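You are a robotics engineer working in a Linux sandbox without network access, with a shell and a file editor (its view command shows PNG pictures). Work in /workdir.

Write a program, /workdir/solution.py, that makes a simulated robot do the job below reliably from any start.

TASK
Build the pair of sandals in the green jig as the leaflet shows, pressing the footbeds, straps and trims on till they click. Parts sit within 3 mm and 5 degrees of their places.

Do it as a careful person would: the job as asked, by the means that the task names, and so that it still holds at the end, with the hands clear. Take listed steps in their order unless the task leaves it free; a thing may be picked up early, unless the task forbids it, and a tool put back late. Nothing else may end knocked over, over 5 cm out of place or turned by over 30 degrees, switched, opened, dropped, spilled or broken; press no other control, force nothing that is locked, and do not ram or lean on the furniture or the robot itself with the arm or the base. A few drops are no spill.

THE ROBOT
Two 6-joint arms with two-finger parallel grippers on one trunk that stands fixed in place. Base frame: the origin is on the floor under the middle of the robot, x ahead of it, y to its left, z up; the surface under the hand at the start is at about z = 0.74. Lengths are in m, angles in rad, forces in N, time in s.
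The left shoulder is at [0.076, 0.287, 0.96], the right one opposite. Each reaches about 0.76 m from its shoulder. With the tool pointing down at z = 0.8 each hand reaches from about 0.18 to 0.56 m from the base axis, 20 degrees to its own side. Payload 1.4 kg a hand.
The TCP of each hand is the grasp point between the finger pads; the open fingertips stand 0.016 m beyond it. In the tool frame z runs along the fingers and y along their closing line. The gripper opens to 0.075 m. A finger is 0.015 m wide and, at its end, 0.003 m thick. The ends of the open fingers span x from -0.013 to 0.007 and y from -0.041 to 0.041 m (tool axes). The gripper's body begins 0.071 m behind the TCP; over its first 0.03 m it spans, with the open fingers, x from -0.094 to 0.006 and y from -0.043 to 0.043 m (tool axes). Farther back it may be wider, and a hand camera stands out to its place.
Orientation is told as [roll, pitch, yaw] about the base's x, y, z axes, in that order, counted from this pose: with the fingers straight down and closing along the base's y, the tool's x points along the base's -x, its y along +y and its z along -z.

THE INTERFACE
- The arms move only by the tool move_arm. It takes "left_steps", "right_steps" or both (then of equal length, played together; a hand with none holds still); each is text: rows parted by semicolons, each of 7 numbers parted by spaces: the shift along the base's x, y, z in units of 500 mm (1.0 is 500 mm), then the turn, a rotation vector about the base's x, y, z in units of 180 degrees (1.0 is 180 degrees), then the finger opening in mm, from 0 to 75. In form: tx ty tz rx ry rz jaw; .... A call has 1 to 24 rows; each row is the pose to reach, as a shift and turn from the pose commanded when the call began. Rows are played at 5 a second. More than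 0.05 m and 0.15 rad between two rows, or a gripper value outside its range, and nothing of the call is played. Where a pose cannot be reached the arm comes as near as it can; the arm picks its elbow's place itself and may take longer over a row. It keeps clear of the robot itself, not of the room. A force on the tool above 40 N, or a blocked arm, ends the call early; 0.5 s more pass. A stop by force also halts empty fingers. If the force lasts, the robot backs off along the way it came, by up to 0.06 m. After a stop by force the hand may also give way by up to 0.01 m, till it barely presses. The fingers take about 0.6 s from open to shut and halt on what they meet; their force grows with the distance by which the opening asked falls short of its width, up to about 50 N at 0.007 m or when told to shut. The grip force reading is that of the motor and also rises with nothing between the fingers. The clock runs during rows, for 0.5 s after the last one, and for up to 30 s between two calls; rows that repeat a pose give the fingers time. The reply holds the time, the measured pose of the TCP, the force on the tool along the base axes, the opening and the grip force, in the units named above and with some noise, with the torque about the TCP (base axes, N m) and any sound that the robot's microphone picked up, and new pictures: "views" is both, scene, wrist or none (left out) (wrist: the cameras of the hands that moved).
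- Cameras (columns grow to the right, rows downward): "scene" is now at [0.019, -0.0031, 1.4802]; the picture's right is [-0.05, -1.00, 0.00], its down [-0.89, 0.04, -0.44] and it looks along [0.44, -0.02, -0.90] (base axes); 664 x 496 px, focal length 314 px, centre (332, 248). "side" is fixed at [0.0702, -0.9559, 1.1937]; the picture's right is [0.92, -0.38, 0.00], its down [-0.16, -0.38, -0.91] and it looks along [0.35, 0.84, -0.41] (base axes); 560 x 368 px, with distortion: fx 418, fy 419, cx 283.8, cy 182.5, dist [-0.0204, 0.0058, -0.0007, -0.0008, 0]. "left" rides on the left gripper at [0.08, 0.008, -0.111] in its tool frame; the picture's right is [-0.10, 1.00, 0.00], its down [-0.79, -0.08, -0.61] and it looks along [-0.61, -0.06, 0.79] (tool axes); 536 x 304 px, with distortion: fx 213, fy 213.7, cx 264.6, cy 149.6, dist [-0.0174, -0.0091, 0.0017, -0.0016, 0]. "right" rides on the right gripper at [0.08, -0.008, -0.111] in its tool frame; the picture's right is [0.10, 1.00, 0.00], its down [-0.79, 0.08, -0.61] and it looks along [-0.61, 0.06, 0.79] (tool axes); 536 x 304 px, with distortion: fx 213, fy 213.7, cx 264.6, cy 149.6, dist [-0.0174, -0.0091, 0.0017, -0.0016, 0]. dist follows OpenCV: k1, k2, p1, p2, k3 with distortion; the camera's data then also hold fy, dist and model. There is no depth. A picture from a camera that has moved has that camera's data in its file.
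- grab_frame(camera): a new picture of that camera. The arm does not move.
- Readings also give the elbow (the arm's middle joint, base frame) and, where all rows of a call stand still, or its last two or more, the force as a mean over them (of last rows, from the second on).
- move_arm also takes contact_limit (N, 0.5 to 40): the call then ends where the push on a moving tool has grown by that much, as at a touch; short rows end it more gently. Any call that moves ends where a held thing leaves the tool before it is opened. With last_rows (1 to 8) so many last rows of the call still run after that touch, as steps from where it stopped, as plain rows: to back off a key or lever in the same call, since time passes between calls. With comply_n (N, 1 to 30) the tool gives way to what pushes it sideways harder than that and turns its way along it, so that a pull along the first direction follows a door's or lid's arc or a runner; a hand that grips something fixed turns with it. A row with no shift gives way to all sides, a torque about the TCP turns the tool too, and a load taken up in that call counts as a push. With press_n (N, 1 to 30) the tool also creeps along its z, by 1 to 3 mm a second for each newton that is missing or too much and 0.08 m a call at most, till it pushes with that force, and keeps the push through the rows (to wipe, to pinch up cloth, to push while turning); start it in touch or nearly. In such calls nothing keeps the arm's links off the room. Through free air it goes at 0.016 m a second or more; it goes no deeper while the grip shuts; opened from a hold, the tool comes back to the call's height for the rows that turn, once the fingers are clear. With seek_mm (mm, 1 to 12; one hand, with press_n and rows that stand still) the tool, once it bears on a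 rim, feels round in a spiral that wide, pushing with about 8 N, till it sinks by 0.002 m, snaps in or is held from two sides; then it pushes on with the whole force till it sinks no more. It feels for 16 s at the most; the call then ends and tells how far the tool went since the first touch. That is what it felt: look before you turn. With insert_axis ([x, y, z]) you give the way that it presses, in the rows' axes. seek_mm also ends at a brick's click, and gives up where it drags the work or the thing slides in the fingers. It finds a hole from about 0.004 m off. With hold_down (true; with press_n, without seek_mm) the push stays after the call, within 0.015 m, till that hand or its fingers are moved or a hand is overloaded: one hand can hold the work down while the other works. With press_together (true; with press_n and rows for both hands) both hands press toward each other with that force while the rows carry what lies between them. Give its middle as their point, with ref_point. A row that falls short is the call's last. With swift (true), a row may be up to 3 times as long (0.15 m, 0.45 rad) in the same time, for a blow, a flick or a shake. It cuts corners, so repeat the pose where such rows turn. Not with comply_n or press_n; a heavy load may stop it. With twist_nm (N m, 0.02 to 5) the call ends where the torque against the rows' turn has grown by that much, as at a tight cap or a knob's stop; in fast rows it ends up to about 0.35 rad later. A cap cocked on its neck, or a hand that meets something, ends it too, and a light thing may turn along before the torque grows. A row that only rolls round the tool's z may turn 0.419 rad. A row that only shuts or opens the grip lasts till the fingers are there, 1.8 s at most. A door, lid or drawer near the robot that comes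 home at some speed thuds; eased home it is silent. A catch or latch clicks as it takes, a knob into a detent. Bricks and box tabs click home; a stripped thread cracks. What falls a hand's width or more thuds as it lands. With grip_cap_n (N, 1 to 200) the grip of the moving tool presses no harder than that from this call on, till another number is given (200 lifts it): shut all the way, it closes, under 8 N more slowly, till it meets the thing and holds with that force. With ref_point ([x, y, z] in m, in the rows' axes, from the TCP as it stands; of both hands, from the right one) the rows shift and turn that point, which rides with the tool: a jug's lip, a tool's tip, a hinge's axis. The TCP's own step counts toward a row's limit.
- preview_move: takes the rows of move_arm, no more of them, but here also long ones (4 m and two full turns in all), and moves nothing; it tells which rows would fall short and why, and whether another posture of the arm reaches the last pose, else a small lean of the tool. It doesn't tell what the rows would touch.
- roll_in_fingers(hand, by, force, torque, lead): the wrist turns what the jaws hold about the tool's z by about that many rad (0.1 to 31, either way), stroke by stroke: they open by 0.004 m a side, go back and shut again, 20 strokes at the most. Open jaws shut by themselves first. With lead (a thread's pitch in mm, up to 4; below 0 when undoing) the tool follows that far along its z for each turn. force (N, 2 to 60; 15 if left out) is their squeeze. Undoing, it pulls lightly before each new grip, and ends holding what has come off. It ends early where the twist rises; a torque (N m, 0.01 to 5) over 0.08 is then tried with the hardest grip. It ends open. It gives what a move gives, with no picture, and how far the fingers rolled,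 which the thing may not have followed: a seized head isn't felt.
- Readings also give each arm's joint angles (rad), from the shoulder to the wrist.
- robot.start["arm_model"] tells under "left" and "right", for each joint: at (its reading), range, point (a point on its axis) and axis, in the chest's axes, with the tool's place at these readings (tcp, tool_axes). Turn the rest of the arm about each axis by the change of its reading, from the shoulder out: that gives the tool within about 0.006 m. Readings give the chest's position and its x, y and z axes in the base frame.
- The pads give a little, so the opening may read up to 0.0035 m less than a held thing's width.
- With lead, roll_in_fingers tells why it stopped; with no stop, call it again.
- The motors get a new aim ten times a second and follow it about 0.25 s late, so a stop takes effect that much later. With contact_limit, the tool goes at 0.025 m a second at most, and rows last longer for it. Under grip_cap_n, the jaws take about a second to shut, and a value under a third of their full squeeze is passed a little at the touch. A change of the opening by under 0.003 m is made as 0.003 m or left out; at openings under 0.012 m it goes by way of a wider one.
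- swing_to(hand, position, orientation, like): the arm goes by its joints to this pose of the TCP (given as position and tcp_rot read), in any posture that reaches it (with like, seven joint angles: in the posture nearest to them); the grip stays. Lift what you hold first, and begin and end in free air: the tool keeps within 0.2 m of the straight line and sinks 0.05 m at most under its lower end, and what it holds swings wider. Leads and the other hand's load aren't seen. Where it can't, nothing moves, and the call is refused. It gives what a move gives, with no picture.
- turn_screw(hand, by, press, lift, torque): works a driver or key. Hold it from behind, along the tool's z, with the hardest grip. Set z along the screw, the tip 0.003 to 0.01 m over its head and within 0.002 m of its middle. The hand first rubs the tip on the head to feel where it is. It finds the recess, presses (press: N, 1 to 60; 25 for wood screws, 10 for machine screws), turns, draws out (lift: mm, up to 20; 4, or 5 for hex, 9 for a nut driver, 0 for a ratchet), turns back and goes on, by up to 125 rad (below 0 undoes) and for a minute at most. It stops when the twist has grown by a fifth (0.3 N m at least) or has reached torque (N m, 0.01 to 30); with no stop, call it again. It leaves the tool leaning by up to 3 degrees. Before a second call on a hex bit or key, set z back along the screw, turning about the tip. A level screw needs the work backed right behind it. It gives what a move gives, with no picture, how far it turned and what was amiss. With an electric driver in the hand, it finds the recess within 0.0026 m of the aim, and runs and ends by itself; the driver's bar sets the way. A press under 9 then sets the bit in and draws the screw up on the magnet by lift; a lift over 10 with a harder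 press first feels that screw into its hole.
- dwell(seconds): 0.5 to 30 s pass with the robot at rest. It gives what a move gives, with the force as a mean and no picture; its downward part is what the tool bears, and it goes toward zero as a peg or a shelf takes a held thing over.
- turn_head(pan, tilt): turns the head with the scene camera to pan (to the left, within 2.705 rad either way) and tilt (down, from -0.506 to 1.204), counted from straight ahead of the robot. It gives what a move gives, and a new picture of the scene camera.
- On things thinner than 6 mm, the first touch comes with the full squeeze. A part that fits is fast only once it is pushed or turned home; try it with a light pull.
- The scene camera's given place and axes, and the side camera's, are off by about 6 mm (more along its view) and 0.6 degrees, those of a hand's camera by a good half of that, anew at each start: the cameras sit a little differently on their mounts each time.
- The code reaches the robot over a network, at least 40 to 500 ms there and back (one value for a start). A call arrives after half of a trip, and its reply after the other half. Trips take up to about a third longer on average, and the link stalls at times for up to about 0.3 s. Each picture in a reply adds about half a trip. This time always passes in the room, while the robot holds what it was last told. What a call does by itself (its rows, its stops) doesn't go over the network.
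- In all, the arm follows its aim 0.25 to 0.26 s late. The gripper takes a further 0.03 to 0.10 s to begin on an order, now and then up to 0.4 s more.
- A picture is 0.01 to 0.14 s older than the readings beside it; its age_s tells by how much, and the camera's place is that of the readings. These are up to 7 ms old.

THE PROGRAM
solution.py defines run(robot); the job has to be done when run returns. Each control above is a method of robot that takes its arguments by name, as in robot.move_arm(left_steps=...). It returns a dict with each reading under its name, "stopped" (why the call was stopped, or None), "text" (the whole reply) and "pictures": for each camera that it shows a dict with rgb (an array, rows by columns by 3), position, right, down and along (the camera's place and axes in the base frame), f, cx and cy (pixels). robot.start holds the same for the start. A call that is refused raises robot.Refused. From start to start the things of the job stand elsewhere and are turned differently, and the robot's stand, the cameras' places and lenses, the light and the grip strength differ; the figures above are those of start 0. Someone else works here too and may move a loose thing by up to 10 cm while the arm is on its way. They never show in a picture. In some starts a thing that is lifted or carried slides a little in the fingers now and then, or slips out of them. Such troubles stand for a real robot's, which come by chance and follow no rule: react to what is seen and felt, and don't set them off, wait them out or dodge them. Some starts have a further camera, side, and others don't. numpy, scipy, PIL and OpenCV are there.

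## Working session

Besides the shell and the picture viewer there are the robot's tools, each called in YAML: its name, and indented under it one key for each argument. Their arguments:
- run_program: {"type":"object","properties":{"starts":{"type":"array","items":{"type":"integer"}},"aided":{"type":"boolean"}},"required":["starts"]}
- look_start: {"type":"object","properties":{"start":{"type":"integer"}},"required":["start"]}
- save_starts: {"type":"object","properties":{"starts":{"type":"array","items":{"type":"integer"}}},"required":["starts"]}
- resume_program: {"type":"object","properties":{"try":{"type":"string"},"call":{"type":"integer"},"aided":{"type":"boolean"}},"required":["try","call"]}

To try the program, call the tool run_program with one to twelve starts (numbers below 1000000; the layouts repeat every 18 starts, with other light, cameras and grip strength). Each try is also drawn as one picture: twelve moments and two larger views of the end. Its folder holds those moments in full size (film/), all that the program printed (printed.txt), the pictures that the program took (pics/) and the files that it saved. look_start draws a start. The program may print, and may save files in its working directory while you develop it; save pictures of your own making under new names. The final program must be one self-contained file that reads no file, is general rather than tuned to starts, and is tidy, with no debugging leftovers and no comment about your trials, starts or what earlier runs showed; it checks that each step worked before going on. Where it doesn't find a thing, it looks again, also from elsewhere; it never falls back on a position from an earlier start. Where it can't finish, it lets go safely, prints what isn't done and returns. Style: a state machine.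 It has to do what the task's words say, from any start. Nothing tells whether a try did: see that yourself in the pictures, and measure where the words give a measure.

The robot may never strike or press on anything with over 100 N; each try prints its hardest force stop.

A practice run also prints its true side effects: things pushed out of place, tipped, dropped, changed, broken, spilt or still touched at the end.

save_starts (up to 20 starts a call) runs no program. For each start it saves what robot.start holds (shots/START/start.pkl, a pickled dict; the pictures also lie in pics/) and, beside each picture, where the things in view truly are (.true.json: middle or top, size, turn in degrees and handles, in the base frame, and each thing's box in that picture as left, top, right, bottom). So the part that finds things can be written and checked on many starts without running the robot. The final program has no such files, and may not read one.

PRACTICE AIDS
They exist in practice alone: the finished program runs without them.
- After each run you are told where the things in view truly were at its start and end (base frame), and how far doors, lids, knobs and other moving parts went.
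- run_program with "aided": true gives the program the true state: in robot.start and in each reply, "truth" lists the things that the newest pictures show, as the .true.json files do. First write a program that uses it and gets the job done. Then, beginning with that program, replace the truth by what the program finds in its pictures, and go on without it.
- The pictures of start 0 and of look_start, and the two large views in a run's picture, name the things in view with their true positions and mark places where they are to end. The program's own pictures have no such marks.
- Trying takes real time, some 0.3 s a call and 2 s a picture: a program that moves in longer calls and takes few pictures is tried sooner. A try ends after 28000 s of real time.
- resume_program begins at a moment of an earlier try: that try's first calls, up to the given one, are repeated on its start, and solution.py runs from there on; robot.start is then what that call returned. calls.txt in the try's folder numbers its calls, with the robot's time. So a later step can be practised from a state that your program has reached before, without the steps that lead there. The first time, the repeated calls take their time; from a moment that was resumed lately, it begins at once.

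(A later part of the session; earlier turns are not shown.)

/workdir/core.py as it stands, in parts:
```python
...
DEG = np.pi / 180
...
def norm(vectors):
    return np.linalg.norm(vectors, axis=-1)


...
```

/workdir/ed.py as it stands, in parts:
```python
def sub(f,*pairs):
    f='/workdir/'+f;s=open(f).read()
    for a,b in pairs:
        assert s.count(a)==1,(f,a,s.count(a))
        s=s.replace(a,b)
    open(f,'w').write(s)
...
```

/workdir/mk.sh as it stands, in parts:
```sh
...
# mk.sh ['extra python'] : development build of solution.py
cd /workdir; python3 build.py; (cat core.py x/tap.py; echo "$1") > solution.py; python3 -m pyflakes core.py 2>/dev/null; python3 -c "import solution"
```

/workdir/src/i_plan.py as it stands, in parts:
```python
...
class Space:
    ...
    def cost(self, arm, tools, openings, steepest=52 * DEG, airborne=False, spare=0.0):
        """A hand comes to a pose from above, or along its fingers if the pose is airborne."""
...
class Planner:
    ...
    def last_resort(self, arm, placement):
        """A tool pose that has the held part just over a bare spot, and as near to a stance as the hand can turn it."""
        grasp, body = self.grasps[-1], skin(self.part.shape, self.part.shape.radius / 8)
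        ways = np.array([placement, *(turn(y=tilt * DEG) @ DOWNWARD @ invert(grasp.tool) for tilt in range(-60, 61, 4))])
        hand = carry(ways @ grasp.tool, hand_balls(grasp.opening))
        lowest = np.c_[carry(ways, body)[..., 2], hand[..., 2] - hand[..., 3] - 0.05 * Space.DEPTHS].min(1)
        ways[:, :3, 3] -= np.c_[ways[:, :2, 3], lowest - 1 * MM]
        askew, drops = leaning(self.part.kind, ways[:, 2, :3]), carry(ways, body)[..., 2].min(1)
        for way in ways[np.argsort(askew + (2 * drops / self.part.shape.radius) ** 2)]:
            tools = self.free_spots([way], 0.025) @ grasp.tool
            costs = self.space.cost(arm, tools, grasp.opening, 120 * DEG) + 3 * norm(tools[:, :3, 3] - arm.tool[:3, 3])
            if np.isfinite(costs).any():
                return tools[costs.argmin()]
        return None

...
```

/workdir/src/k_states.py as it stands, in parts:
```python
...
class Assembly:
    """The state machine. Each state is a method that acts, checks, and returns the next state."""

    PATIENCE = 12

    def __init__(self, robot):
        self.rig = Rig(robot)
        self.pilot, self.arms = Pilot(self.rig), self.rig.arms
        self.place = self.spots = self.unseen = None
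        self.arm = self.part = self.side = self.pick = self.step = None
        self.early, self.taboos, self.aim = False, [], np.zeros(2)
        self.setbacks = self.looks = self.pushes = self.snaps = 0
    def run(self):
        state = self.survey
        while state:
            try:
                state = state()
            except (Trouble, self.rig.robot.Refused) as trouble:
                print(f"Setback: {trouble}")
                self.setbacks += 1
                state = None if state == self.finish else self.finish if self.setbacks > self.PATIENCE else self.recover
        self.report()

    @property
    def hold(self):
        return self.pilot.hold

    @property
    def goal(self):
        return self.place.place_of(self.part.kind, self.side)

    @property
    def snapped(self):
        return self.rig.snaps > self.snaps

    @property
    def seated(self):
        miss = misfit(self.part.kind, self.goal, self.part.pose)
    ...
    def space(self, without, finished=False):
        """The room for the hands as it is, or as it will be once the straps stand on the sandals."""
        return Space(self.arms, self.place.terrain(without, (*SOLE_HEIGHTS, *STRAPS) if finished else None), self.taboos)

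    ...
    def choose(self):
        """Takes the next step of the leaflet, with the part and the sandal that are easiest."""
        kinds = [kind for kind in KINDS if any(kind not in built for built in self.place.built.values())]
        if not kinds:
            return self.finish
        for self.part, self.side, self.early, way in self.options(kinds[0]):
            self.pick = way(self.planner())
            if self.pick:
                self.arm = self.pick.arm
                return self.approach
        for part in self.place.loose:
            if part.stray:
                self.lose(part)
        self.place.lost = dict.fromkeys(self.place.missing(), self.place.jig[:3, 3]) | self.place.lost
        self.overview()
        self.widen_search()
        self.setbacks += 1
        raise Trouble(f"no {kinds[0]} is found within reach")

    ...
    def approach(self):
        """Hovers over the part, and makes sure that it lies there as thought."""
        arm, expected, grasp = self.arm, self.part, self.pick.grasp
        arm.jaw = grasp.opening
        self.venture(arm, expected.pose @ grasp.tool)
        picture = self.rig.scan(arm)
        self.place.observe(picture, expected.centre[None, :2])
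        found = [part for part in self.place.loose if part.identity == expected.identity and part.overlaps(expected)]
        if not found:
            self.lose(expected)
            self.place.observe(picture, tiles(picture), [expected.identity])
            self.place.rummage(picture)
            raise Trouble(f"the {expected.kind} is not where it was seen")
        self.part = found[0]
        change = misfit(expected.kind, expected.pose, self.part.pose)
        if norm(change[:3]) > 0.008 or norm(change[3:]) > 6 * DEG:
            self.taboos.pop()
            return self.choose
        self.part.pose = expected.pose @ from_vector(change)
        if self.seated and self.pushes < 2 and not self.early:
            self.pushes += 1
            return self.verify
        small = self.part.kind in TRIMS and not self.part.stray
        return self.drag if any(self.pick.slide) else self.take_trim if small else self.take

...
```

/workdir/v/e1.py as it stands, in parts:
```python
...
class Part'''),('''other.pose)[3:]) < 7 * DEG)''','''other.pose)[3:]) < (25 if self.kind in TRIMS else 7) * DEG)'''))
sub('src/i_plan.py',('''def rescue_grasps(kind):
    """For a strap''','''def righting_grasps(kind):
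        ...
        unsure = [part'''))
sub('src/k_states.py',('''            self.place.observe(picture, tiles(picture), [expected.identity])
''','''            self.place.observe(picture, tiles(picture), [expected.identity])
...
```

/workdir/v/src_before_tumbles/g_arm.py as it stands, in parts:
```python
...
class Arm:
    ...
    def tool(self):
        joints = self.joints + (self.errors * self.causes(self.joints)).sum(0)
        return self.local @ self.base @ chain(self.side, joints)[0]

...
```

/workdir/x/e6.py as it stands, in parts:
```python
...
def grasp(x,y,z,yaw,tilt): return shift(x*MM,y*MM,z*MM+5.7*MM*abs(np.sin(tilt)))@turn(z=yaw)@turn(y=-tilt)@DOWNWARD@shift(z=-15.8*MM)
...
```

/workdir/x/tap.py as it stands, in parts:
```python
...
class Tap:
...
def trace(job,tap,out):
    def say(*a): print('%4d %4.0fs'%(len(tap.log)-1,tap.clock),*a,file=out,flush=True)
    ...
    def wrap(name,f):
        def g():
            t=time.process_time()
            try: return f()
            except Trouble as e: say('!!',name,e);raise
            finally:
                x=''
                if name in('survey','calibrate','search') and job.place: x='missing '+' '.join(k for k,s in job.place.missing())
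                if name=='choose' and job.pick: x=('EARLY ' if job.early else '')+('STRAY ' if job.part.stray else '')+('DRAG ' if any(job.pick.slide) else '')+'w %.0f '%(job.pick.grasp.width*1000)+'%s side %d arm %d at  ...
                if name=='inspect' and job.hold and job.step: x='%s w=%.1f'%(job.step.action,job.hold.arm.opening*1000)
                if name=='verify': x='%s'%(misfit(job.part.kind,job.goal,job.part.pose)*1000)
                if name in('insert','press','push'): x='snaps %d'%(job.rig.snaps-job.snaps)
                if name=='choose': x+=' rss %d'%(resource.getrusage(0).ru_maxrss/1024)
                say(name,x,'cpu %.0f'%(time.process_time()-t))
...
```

```bash
cd /workdir && python3 - <<'EOF'
from ed import *
sub('src/i_plan.py',
('''            costs = self.space.cost(arm, tools, grasp.opening, 120 * DEG) + 3 * norm(tools[:, :3, 3] - arm.tool[:3, 3])
''','''            costs = self.space.cost(arm, tools, grasp.opening, 120 * DEG) + 3 * norm(tools[:, :3, 3] - arm.tool[:3, 3])
            costs += 10 * norm(tools[:, :2, 3] - (0.36, 0.26 * arm.side))
'''))
sub('src/k_states.py',
('''            self.taboos.pop()
            return self.choose
''','''            self.taboos.pop()
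            self.setbacks += 0.3
            return self.choose
'''),
('''                self.setbacks += 1
                state = None if state == self.finish else self.finish if self.setbacks > self.PATIENCE else self.recover
''','''                self.setbacks += 1
                state = None if state == self.finish else self.finish if self.weary else self.recover
'''),
('''        if not kinds:
            return self.finish
''','''        if not kinds or self.weary:
            return self.finish
'''),
('''    @property
    def hold(self):''','''    @property
    def weary(self):
        """Whether too much has gone wrong since the last part was built in."""
        return self.setbacks > self.PATIENCE

    @property
    def hold(self):'''),
('PATIENCE = 12','PATIENCE = 16'),
)
EOF
grep -n "setbacks" src/k_states.py; sed -n 1,305p src/g_arm.py
```

```text
21:        self.setbacks = self.looks = self.pushes = self.snaps = 0
30:                self.setbacks += 1
37:        return self.setbacks > self.PATIENCE
180:        self.setbacks += 1
198:            self.setbacks += 1
223:            self.setbacks += 0.3
251:        self.setbacks += 1
350:        self.setbacks += hold.spent
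496:        self.setbacks, self.taboos, self.snaps = 0, [], self.rig.snaps


# ---------------------------------------------------------------- where the hands truly are

WIDEST = 0.075
BACKLASH = 0.003
# Of each joint: its offset, its give under load (rad per N m) and its lag behind the last motion.
USUAL_ERRORS = np.array([[0, 0, 0, 0, 0, 0], [0, 0.7, 0.5, 9, 12, 7.5], [-2, 0, 0, 0, -1, -1]]) / 1000
ERROR_SPREADS = np.array([[20, 15, 15, 40, 40, 40], [0.01, 1, 1.5, 4, 4, 3], [1, 0.3, 0.3, 0.5, 1, 1]]) / 1000
# The same for how far the readings trail the command, and how much that scatters from move to move.
USUAL_LAGS = np.array([[0, 0, 0, 0, 0, 0], [0, 0, 0, 0, 0, 0], [2.2, 7, 5, 3, 0.8, 3]]) / 1000
LAG_SPREADS = np.array([[5, 6, 6, 6, 6, 6], [0, 1.5, 2, 5, 5, 5], [1, 3, 3, 2, 1, 1.5]]) / 1000
LAG_SCATTER = np.array([1, 2, 3.5, 2.5, 1, 1]) / 1000


def box(x0, x1, y0, y1, z0, z1):
    return np.array(list(itertools.product((x0, x1), (y0, y1), (z0, z1)))) * MM


class Arm:
    """One arm: its readings, what it was last told, and the errors that lie between readings and truth."""

    def __init__(self, side, reply):
        self.side, self.name = side, NAMES[side]
        self.errors, self.base, self.local = USUAL_ERRORS, np.eye(4), np.eye(4)
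        self.joints, self.slack, self.load = None, np.zeros(6), np.zeros(6)
        self.read(reply)
        self.aim, self.jaw, self.adrift = self.joints, min(self.opening, WIDEST), False
        self.lags, self.lag_covariance = USUAL_LAGS, LAG_SPREADS.T[:, None] ** 2 * np.eye(3)
        self.learnt_at = self.joints
        self.given_mount = invert(chain(side, self.joints)[0]) @ Picture(reply["pictures"][self.name]).pose
        self.fingertips = Estimate(invert(self.given_mount), reframe(self.given_mount) @ spread((2.2, 2.2, 4.5), 0.2))
        self.mount = self.given_mount

    def read(self, reply):
        rotation = pose(Rotation.from_euler("xyz", reply[self.name + "_tcp_rot"]).as_matrix())
        self.follow(shift(*reply[self.name + "_position"]) @ rotation @ DOWNWARD)
        self.opening = reply[self.name + "_grip_width"]
        self.force = np.array(reply[self.name + "_contact_force"])

    def follow(self, reading):
        joints = solve(self.side, reading)
        if self.joints is not None:
            self.slack = np.clip(self.slack + (joints - self.joints) / BACKLASH, -1, 1)
        self.joints = joints

    def causes(self, joints):
        slack = np.clip(self.slack + (joints - self.joints) / BACKLASH, -1, 1)
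        return np.array([np.ones(6), weight_torques(self.side, joints) + self.load, slack])

    @property
    def tool(self):
        joints = self.joints + (self.errors * self.causes(self.joints)).sum(0)
        return self.local @ self.base @ chain(self.side, joints)[0]

    @property
    def fingers(self):
        return fingers(self.tool, self.opening)

    def joints_for(self, tool):
        """The readings at which the tool truly has this pose."""
        true = solve(self.side, invert(self.local @ self.base) @ tool)
        joints = true - (self.errors * self.causes(self.joints)).sum(0)
        return true - (self.errors * self.causes(joints)).sum(0)

    def rough_joints(self, tools):
        """The same for many poses, without the errors that depend on load."""
        return solve(self.side, invert(self.base) @ tools) - self.errors[0]

    def aim_for(self, joints):
        return joints + (self.lags * self.causes(joints)).sum(0)

    def torques(self, joints, force):
        """What an upward force on the fingertips does about each joint."""
        return torques(self.side, joints, apply(chain(self.side, joints)[0], (0, 0, 0.008)), (0, 0, force))

    def pushing_aim(self, joints, slack, force):
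        """The command that makes the hand push straight down in this posture."""
        lag = (self.lags * [np.ones(6), weight_torques(self.side, joints), slack]).sum(0)
        return joints + lag - self.torques(joints, force) / STIFFNESS

    def balls(self, joints):
        """The links and the hand in one or many postures."""
        tools = self.base @ chain(self.side, joints + self.errors[0])[0]
        return np.concatenate([link_balls(self.side, joints), carry(tools, hand_balls(self.jaw or self.opening))], -2)

    def learn_lag(self):
        """A Kalman step for each joint, after a move through free air."""
        causes = self.causes(self.joints).T
        self.lag_covariance[:, 0, 0] += (min(0.3 + 2 * abs(self.joints - self.learnt_at).max(), 1.2) * LAG_SCATTER) ** 2
        self.learnt_at = self.joints
        pull = np.einsum("jab,jb->ja", self.lag_covariance, causes)
        gain = pull / ((pull * causes).sum(1) + LAG_SCATTER ** 2)[:, None]
        miss = np.clip(self.aim - self.aim_for(self.joints), -0.02, 0.02)
        self.lags = self.lags + (gain * miss[:, None]).T
        self.lag_covariance = self.lag_covariance - gain[:, :, None] * pull[:, None]

    def picture(self, reply):
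        picture = Picture(reply["pictures"][self.name])
        self.follow(picture.pose @ invert(self.given_mount))
        picture.pose = self.tool @ self.mount
        width = 500 * self.opening + 27
        picture.block(apply(self.tool, box(-94, 8, -width, width, -56, -110)), 2)
        picture.block(apply(self.tool, box(-94, 8, -45, 45, -66, -130)), 2)
        return picture

    def find_fingers(self, picture):
        """Measures how the camera sits on the hand, from the fingers' outlines."""
        found = fit([picture], fingers(np.eye(4), self.opening), picture.pose @ self.fingertips.pose,
                    self.fingertips.doubt)
        if found.support > 0.6:
            self.fingertips = Estimate(invert(picture.pose) @ found.pose, found.doubt, found.support)
            self.mount = invert(self.fingertips.pose)
        self.view = picture.without(fingers(picture.pose @ self.fingertips.pose, self.opening))


class Calibration:
    """Finds the arms' errors and the jig's pose from all that the hands' cameras have seen of the jig.

    The unknowns: six of the jig and the trunk, then for each arm its joints' errors, its camera and its base.
    """

    JIG_DOUBT = spread((15, 15, 0), (0, 0, 2))[:, [0, 1, 5]]
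    TRUNK_DOUBT = reframe(shift(z=LINKS[0, 2])) @ spread((0, 0, 4), (0.5, 1.2, 0))[:, 2:5]
    OWN = {1: slice(6, 36), -1: slice(36, 66)}

    def __init__(self, arms, jig):
        self.arms, self.first_guess, self.jig = arms, jig, jig
        self.sightings = []
        self.state, self.covariance = np.zeros(66), np.eye(66)

    @staticmethod
    def base_doubt(arm):
        return reframe(shift(*LINKS[0] * (1, arm.side, 1))) @ spread(2, 0.25)

    def predict(self, arm, joints, causes):
        """The jig as the camera should see it, how that depends on the unknowns, and its scatter."""
        joints = joints + (arm.errors * causes).sum(0)
        tool = arm.base @ chain(arm.side, joints)[0]
        at_base, at_tool = reframe(invert(self.jig) @ arm.base), reframe(invert(self.jig) @ tool)
        motions = at_base @ screws(arm.side, joints)
        slopes = np.zeros((6, len(self.state)))
        slopes[:, :6] = np.c_[self.JIG_DOUBT, -at_base @ self.TRUNK_DOUBT]
        slopes[:, self.OWN[arm.side]] = np.hstack([*(-motions * (causes * ERROR_SPREADS)[:, None]),
                                                   at_tool @ arm.fingertips.doubt, -at_base @ self.base_doubt(arm)])
        scatter = np.c_[motions * (0.0008, 0.0003, 0.0003, 0.0005, 0.0006, 0.0006), at_tool @ spread(0.25, 0.08)]
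        return invert(tool @ arm.mount) @ self.jig, slopes, scatter @ scatter.T

    def doubt(self, arm):
        """How unsure the jig's pose is from where the camera stands now."""
        _, slopes, scatter = self.predict(arm, arm.joints, arm.causes(arm.joints))
        return np.linalg.cholesky(slopes @ self.covariance @ slopes.T + scatter)

    def gain(self, arm, joints):
        """How much a look from this posture would tell."""
        _, slopes, scatter = self.predict(arm, joints, arm.causes(joints))
        noise = scatter + spread(0.5, 0.2) ** 2
        return np.linalg.slogdet(slopes @ self.covariance @ slopes.T + noise)[1] - np.linalg.slogdet(noise)[1]

    def add(self, arm, picture, found):
        self.sightings.append((arm, arm.joints, arm.causes(arm.joints), invert(picture.pose) @ found.pose,
                               found.doubt @ found.doubt.T))
        for _ in range(2 if len(self.sightings) < 12 else 1):
            self.improve()

    def improve(self):
        information, pull = np.eye(len(self.state)), -self.state
        for arm, joints, causes, seen, noise in self.sightings:
            due, slopes, scatter = self.predict(arm, joints, causes)
            miss = to_vector(invert(due) @ seen)
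            weights = np.linalg.inv(noise + scatter)
            if len(self.sightings) > 12:
                weights /= 1 + miss @ weights @ miss / 40
            information += slopes.T @ weights @ slopes
            pull = pull + slopes.T @ weights @ miss
        self.covariance = np.linalg.inv(information)
        self.state = self.state + self.covariance @ pull
        self.jig = self.first_guess @ from_vector(self.JIG_DOUBT @ self.state[:3])
        for arm in self.arms:
            errors, camera, base = np.split(self.state[self.OWN[arm.side]], (18, 24))
            arm.errors = USUAL_ERRORS + errors.reshape(3, 6) * ERROR_SPREADS
            arm.mount = invert(arm.fingertips.pose @ from_vector(arm.fingertips.doubt @ camera))
            arm.base = from_vector(self.TRUNK_DOUBT @ self.state[3:6] + self.base_doubt(arm) @ base)


# ---------------------------------------------------------------- moving

class Rig:
    """The robot's controls, told in true poses."""

    def __init__(self, robot):
        self.robot = robot
        self.arms = {side: Arm(side, robot.start) for side in SIDES}
        self.snaps = 0

    def call(self, control, **arguments):
        reply = getattr(self.robot, control)(**arguments)
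        for arm in self.arms.values():
            arm.read(reply)
        self.snaps += reply["text"].count("snap")
        return reply

    def play(self, arm, postures, **options):
        """Sends postures as rows."""
        for batch in np.array_split(np.clip(postures, *RANGE), (len(postures) + 23) // 24):
            start, *tools = chain(arm.side, [arm.aim, *batch])[0]
            rows = [[*offset(start, tool) / np.repeat((0.5, np.pi), 3), arm.jaw / MM] for tool in tools]
            text = "; ".join(" ".join(f"{value:.6f}" for value in row) for row in rows)
            reply = self.call("move_arm", **{arm.name + "_steps": text}, **options)
            arm.aim = batch[-1]
            if reply["stopped"] or "commanded pose" in reply["text"] or "out of reach" in reply["text"]:
                arm.adrift = True
                raise Trouble(f"the {arm.name} arm was stopped: {reply['stopped'] or 'it does not reach there'}")

    def sweep(self, arm, aims, pace=0.04):
        """Goes through these commands, by the joints, in rows of at most `pace`."""
        postures = [arm.aim]
        for aim in aims:
            tools = chain(arm.side, np.linspace(postures[-1], aim, 21))[0]
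            steps = np.array([offset(a, b) for a, b in zip(tools, tools[1:])])
            count = 20 * max(norm(steps[:, :3]).max() / pace, norm(steps[:, 3:]).max() / 0.135)
            postures += list(np.linspace(postures[-1], aim, int(count) + 2)[1:])
        self.play(arm, postures[1:])

    def arrive(self, arm):
        """Checks a move through free air, and learns from it."""
        miss = offset(*chain(arm.side, [arm.aim, arm.aim_for(arm.joints)])[0])
        if norm(miss[:3]) > 0.02 or norm(miss[3:]) > 0.08:
            arm.adrift = True
            raise Trouble(f"the {arm.name} arm fell short of its aim")
        arm.learn_lag()

    def glide(self, arm, tools, pace=0.02, free=True):
        """Goes to a pose, or through several, in straight lines."""
        arm.load = np.zeros(6)
        corners, poses = [arm.tool, *np.reshape(tools, (-1, 4, 4))], []
        for start, end in zip(corners, corners[1:]):
            way = offset(start, end)
            shares = np.linspace(0, 1, int(max(norm(way[:3]) / 0.02, norm(way[3:]) / 0.1)) + 2)[1:]
            poses += [displaced(start, way * share) for share in shares]
        self.sweep(arm, [arm.aim_for(arm.joints_for(tool)) for tool in poses], pace)
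        if free:
            self.arrive(arm)

    def steer(self, arm, tool, across=1 * MM, upright=2 * MM, tries=3, pace=0.02):
        """Glides to a pose, and corrects till it is near enough."""
        for _ in range(tries):
            self.glide(arm, tool, pace)
            miss = offset(arm.tool, tool)
            if norm(miss[:2]) < across and abs(miss[2]) < upright:
                break

    def lower(self, arm, tool, pace):
        """Goes down to a pose in which the hand may touch the bench, and corrects where it is beside it or too high."""
        self.glide(arm, tool, pace, free=False)
        for _ in range(2):
            miss = offset(arm.tool, tool)
            if miss[2] > -7 * MM and (norm(miss[:2]) > 1.8 * MM or miss[2] < -1 * MM):
                self.sweep(arm, [arm.aim + arm.joints_for(tool) - arm.joints])
        if offset(arm.tool, tool)[2] < -4.5 * MM:
            self.glide(arm, hovering(tool), 0.01)
            raise Trouble(f"something is in the way of the {arm.name} hand")

    def grip(self, arm, opening, force=200):
        arm.jaw = min(opening, WIDEST)
        self.play(arm, [arm.aim] * 3, grip_cap_n=force)

    def bear_down(self, arm, tool, *forces):
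        """Pushes straight down with each force in turn on what the hand rests on, keeping the hand over this pose."""
        tool, aims = shift(z=arm.tool[2, 3] - tool[2, 3]) @ tool, []
        for force in forces:
            arm.load = arm.torques(arm.joints, force)
            aims.append(arm.pushing_aim(arm.joints_for(tool), np.zeros(6), force))
        self.sweep(arm, aims, 0.016)

    def stroke(self, arm, tool, points, force):
        """Leans on the work at a pose, and goes through points around it."""
        slack, before, aims = arm.slack, arm.joints, []
        for row, point in enumerate(points[[0, 0, 0, *range(len(points))]]):
            joints = arm.joints_for(shift(*point) @ tool)
            slack, before = np.clip(slack + (joints - before) / BACKLASH, -1, 1), joints
            aims.append(arm.pushing_aim(joints, slack, force * min(row / 2, 1)))
        self.play(arm, aims)

    def take_stock(self, arm):
        """Sets the command anew, where a stop has left it unknown."""
        arm.load, arm.aim, arm.adrift = np.zeros(6), arm.joints, False
        aim = np.clip(arm.aim_for(arm.joints), *RANGE)
        reading = chain(arm.side, aim)[0]
        angles = Rotation.from_matrix((reading @ DOWNWARD)[:3, :3]).as_euler("xyz")
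        with contextlib.suppress(self.robot.Refused):
            self.call("swing_to", hand=arm.name, position=reading[:3, 3].tolist(), orientation=angles.tolist())
            arm.aim = aim

    def look(self, arm):
        reply = self.robot.grab_frame(camera=arm.name)
        self.snaps += reply["text"].count("snap")
        return arm.picture(reply)

    def scan(self, arm):
        """A hand's picture of the bench, with the fingers and the robot's stand left out."""
        picture = self.look(arm).without(arm.fingers)
        local = apply(invert(picture.pose), STAND_SKIN)
        picture.block(STAND_SKIN[(abs(local[:, :2]) < 1.7 * local[:, 2:]).all(1)], 0)
        return picture
```

```bash
cd /workdir && python3 - <<'EOF'
from ed import *
sub('src/k_states.py',
('except (Trouble, self.rig.robot.Refused) as trouble:','except (Trouble, self.rig.robot.Refused, ValueError, IndexError, cv2.error) as trouble:'))
sub('x/tap.py',
('''            except Trouble as e: say('!!',name,e);raise
''','''            except Trouble as e: say('!!',name,e);raise
            except Exception as e: say('!! FAULT',name,traceback.format_exc());print('FAULT');raise
'''))
EOF
./mk.sh; cp -r src v/src_039; tail -2 solution.py; cat x/qa.sh x/stops.py | head -40
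```

```text
    finally: tap.save()

cd /workdir; python3 build.py; cd x; export OMP_NUM_THREADS=1 OPENBLAS_NUM_THREADS=1; python3 q1.py 0 1 2 3 4 5 6 7 8 > /tmp/qa.txt 2>&1 & python3 q1.py 9 10 11 12 13 14 15 16 17 > /tmp/qb.txt 2>&1; wait; cat /tmp/qa.txt /tmp/qb.txt
import pickle,sys,glob
for a in sys.argv[1:]:
  for f in sorted(glob.glob('/workdir/runs/%s*/log.pkl'%a)):
    log=pickle.load(open(f,'rb'))
    for i,e in enumerate(log):
        if e['o'].get('stopped'): print(f.split('/')[3],i,e['o']['stopped'],{k:v for k,v in e['a'].items() if 'steps' not in k}, e['o']['left_contact_force'],e['o']['right_contact_force'])
```

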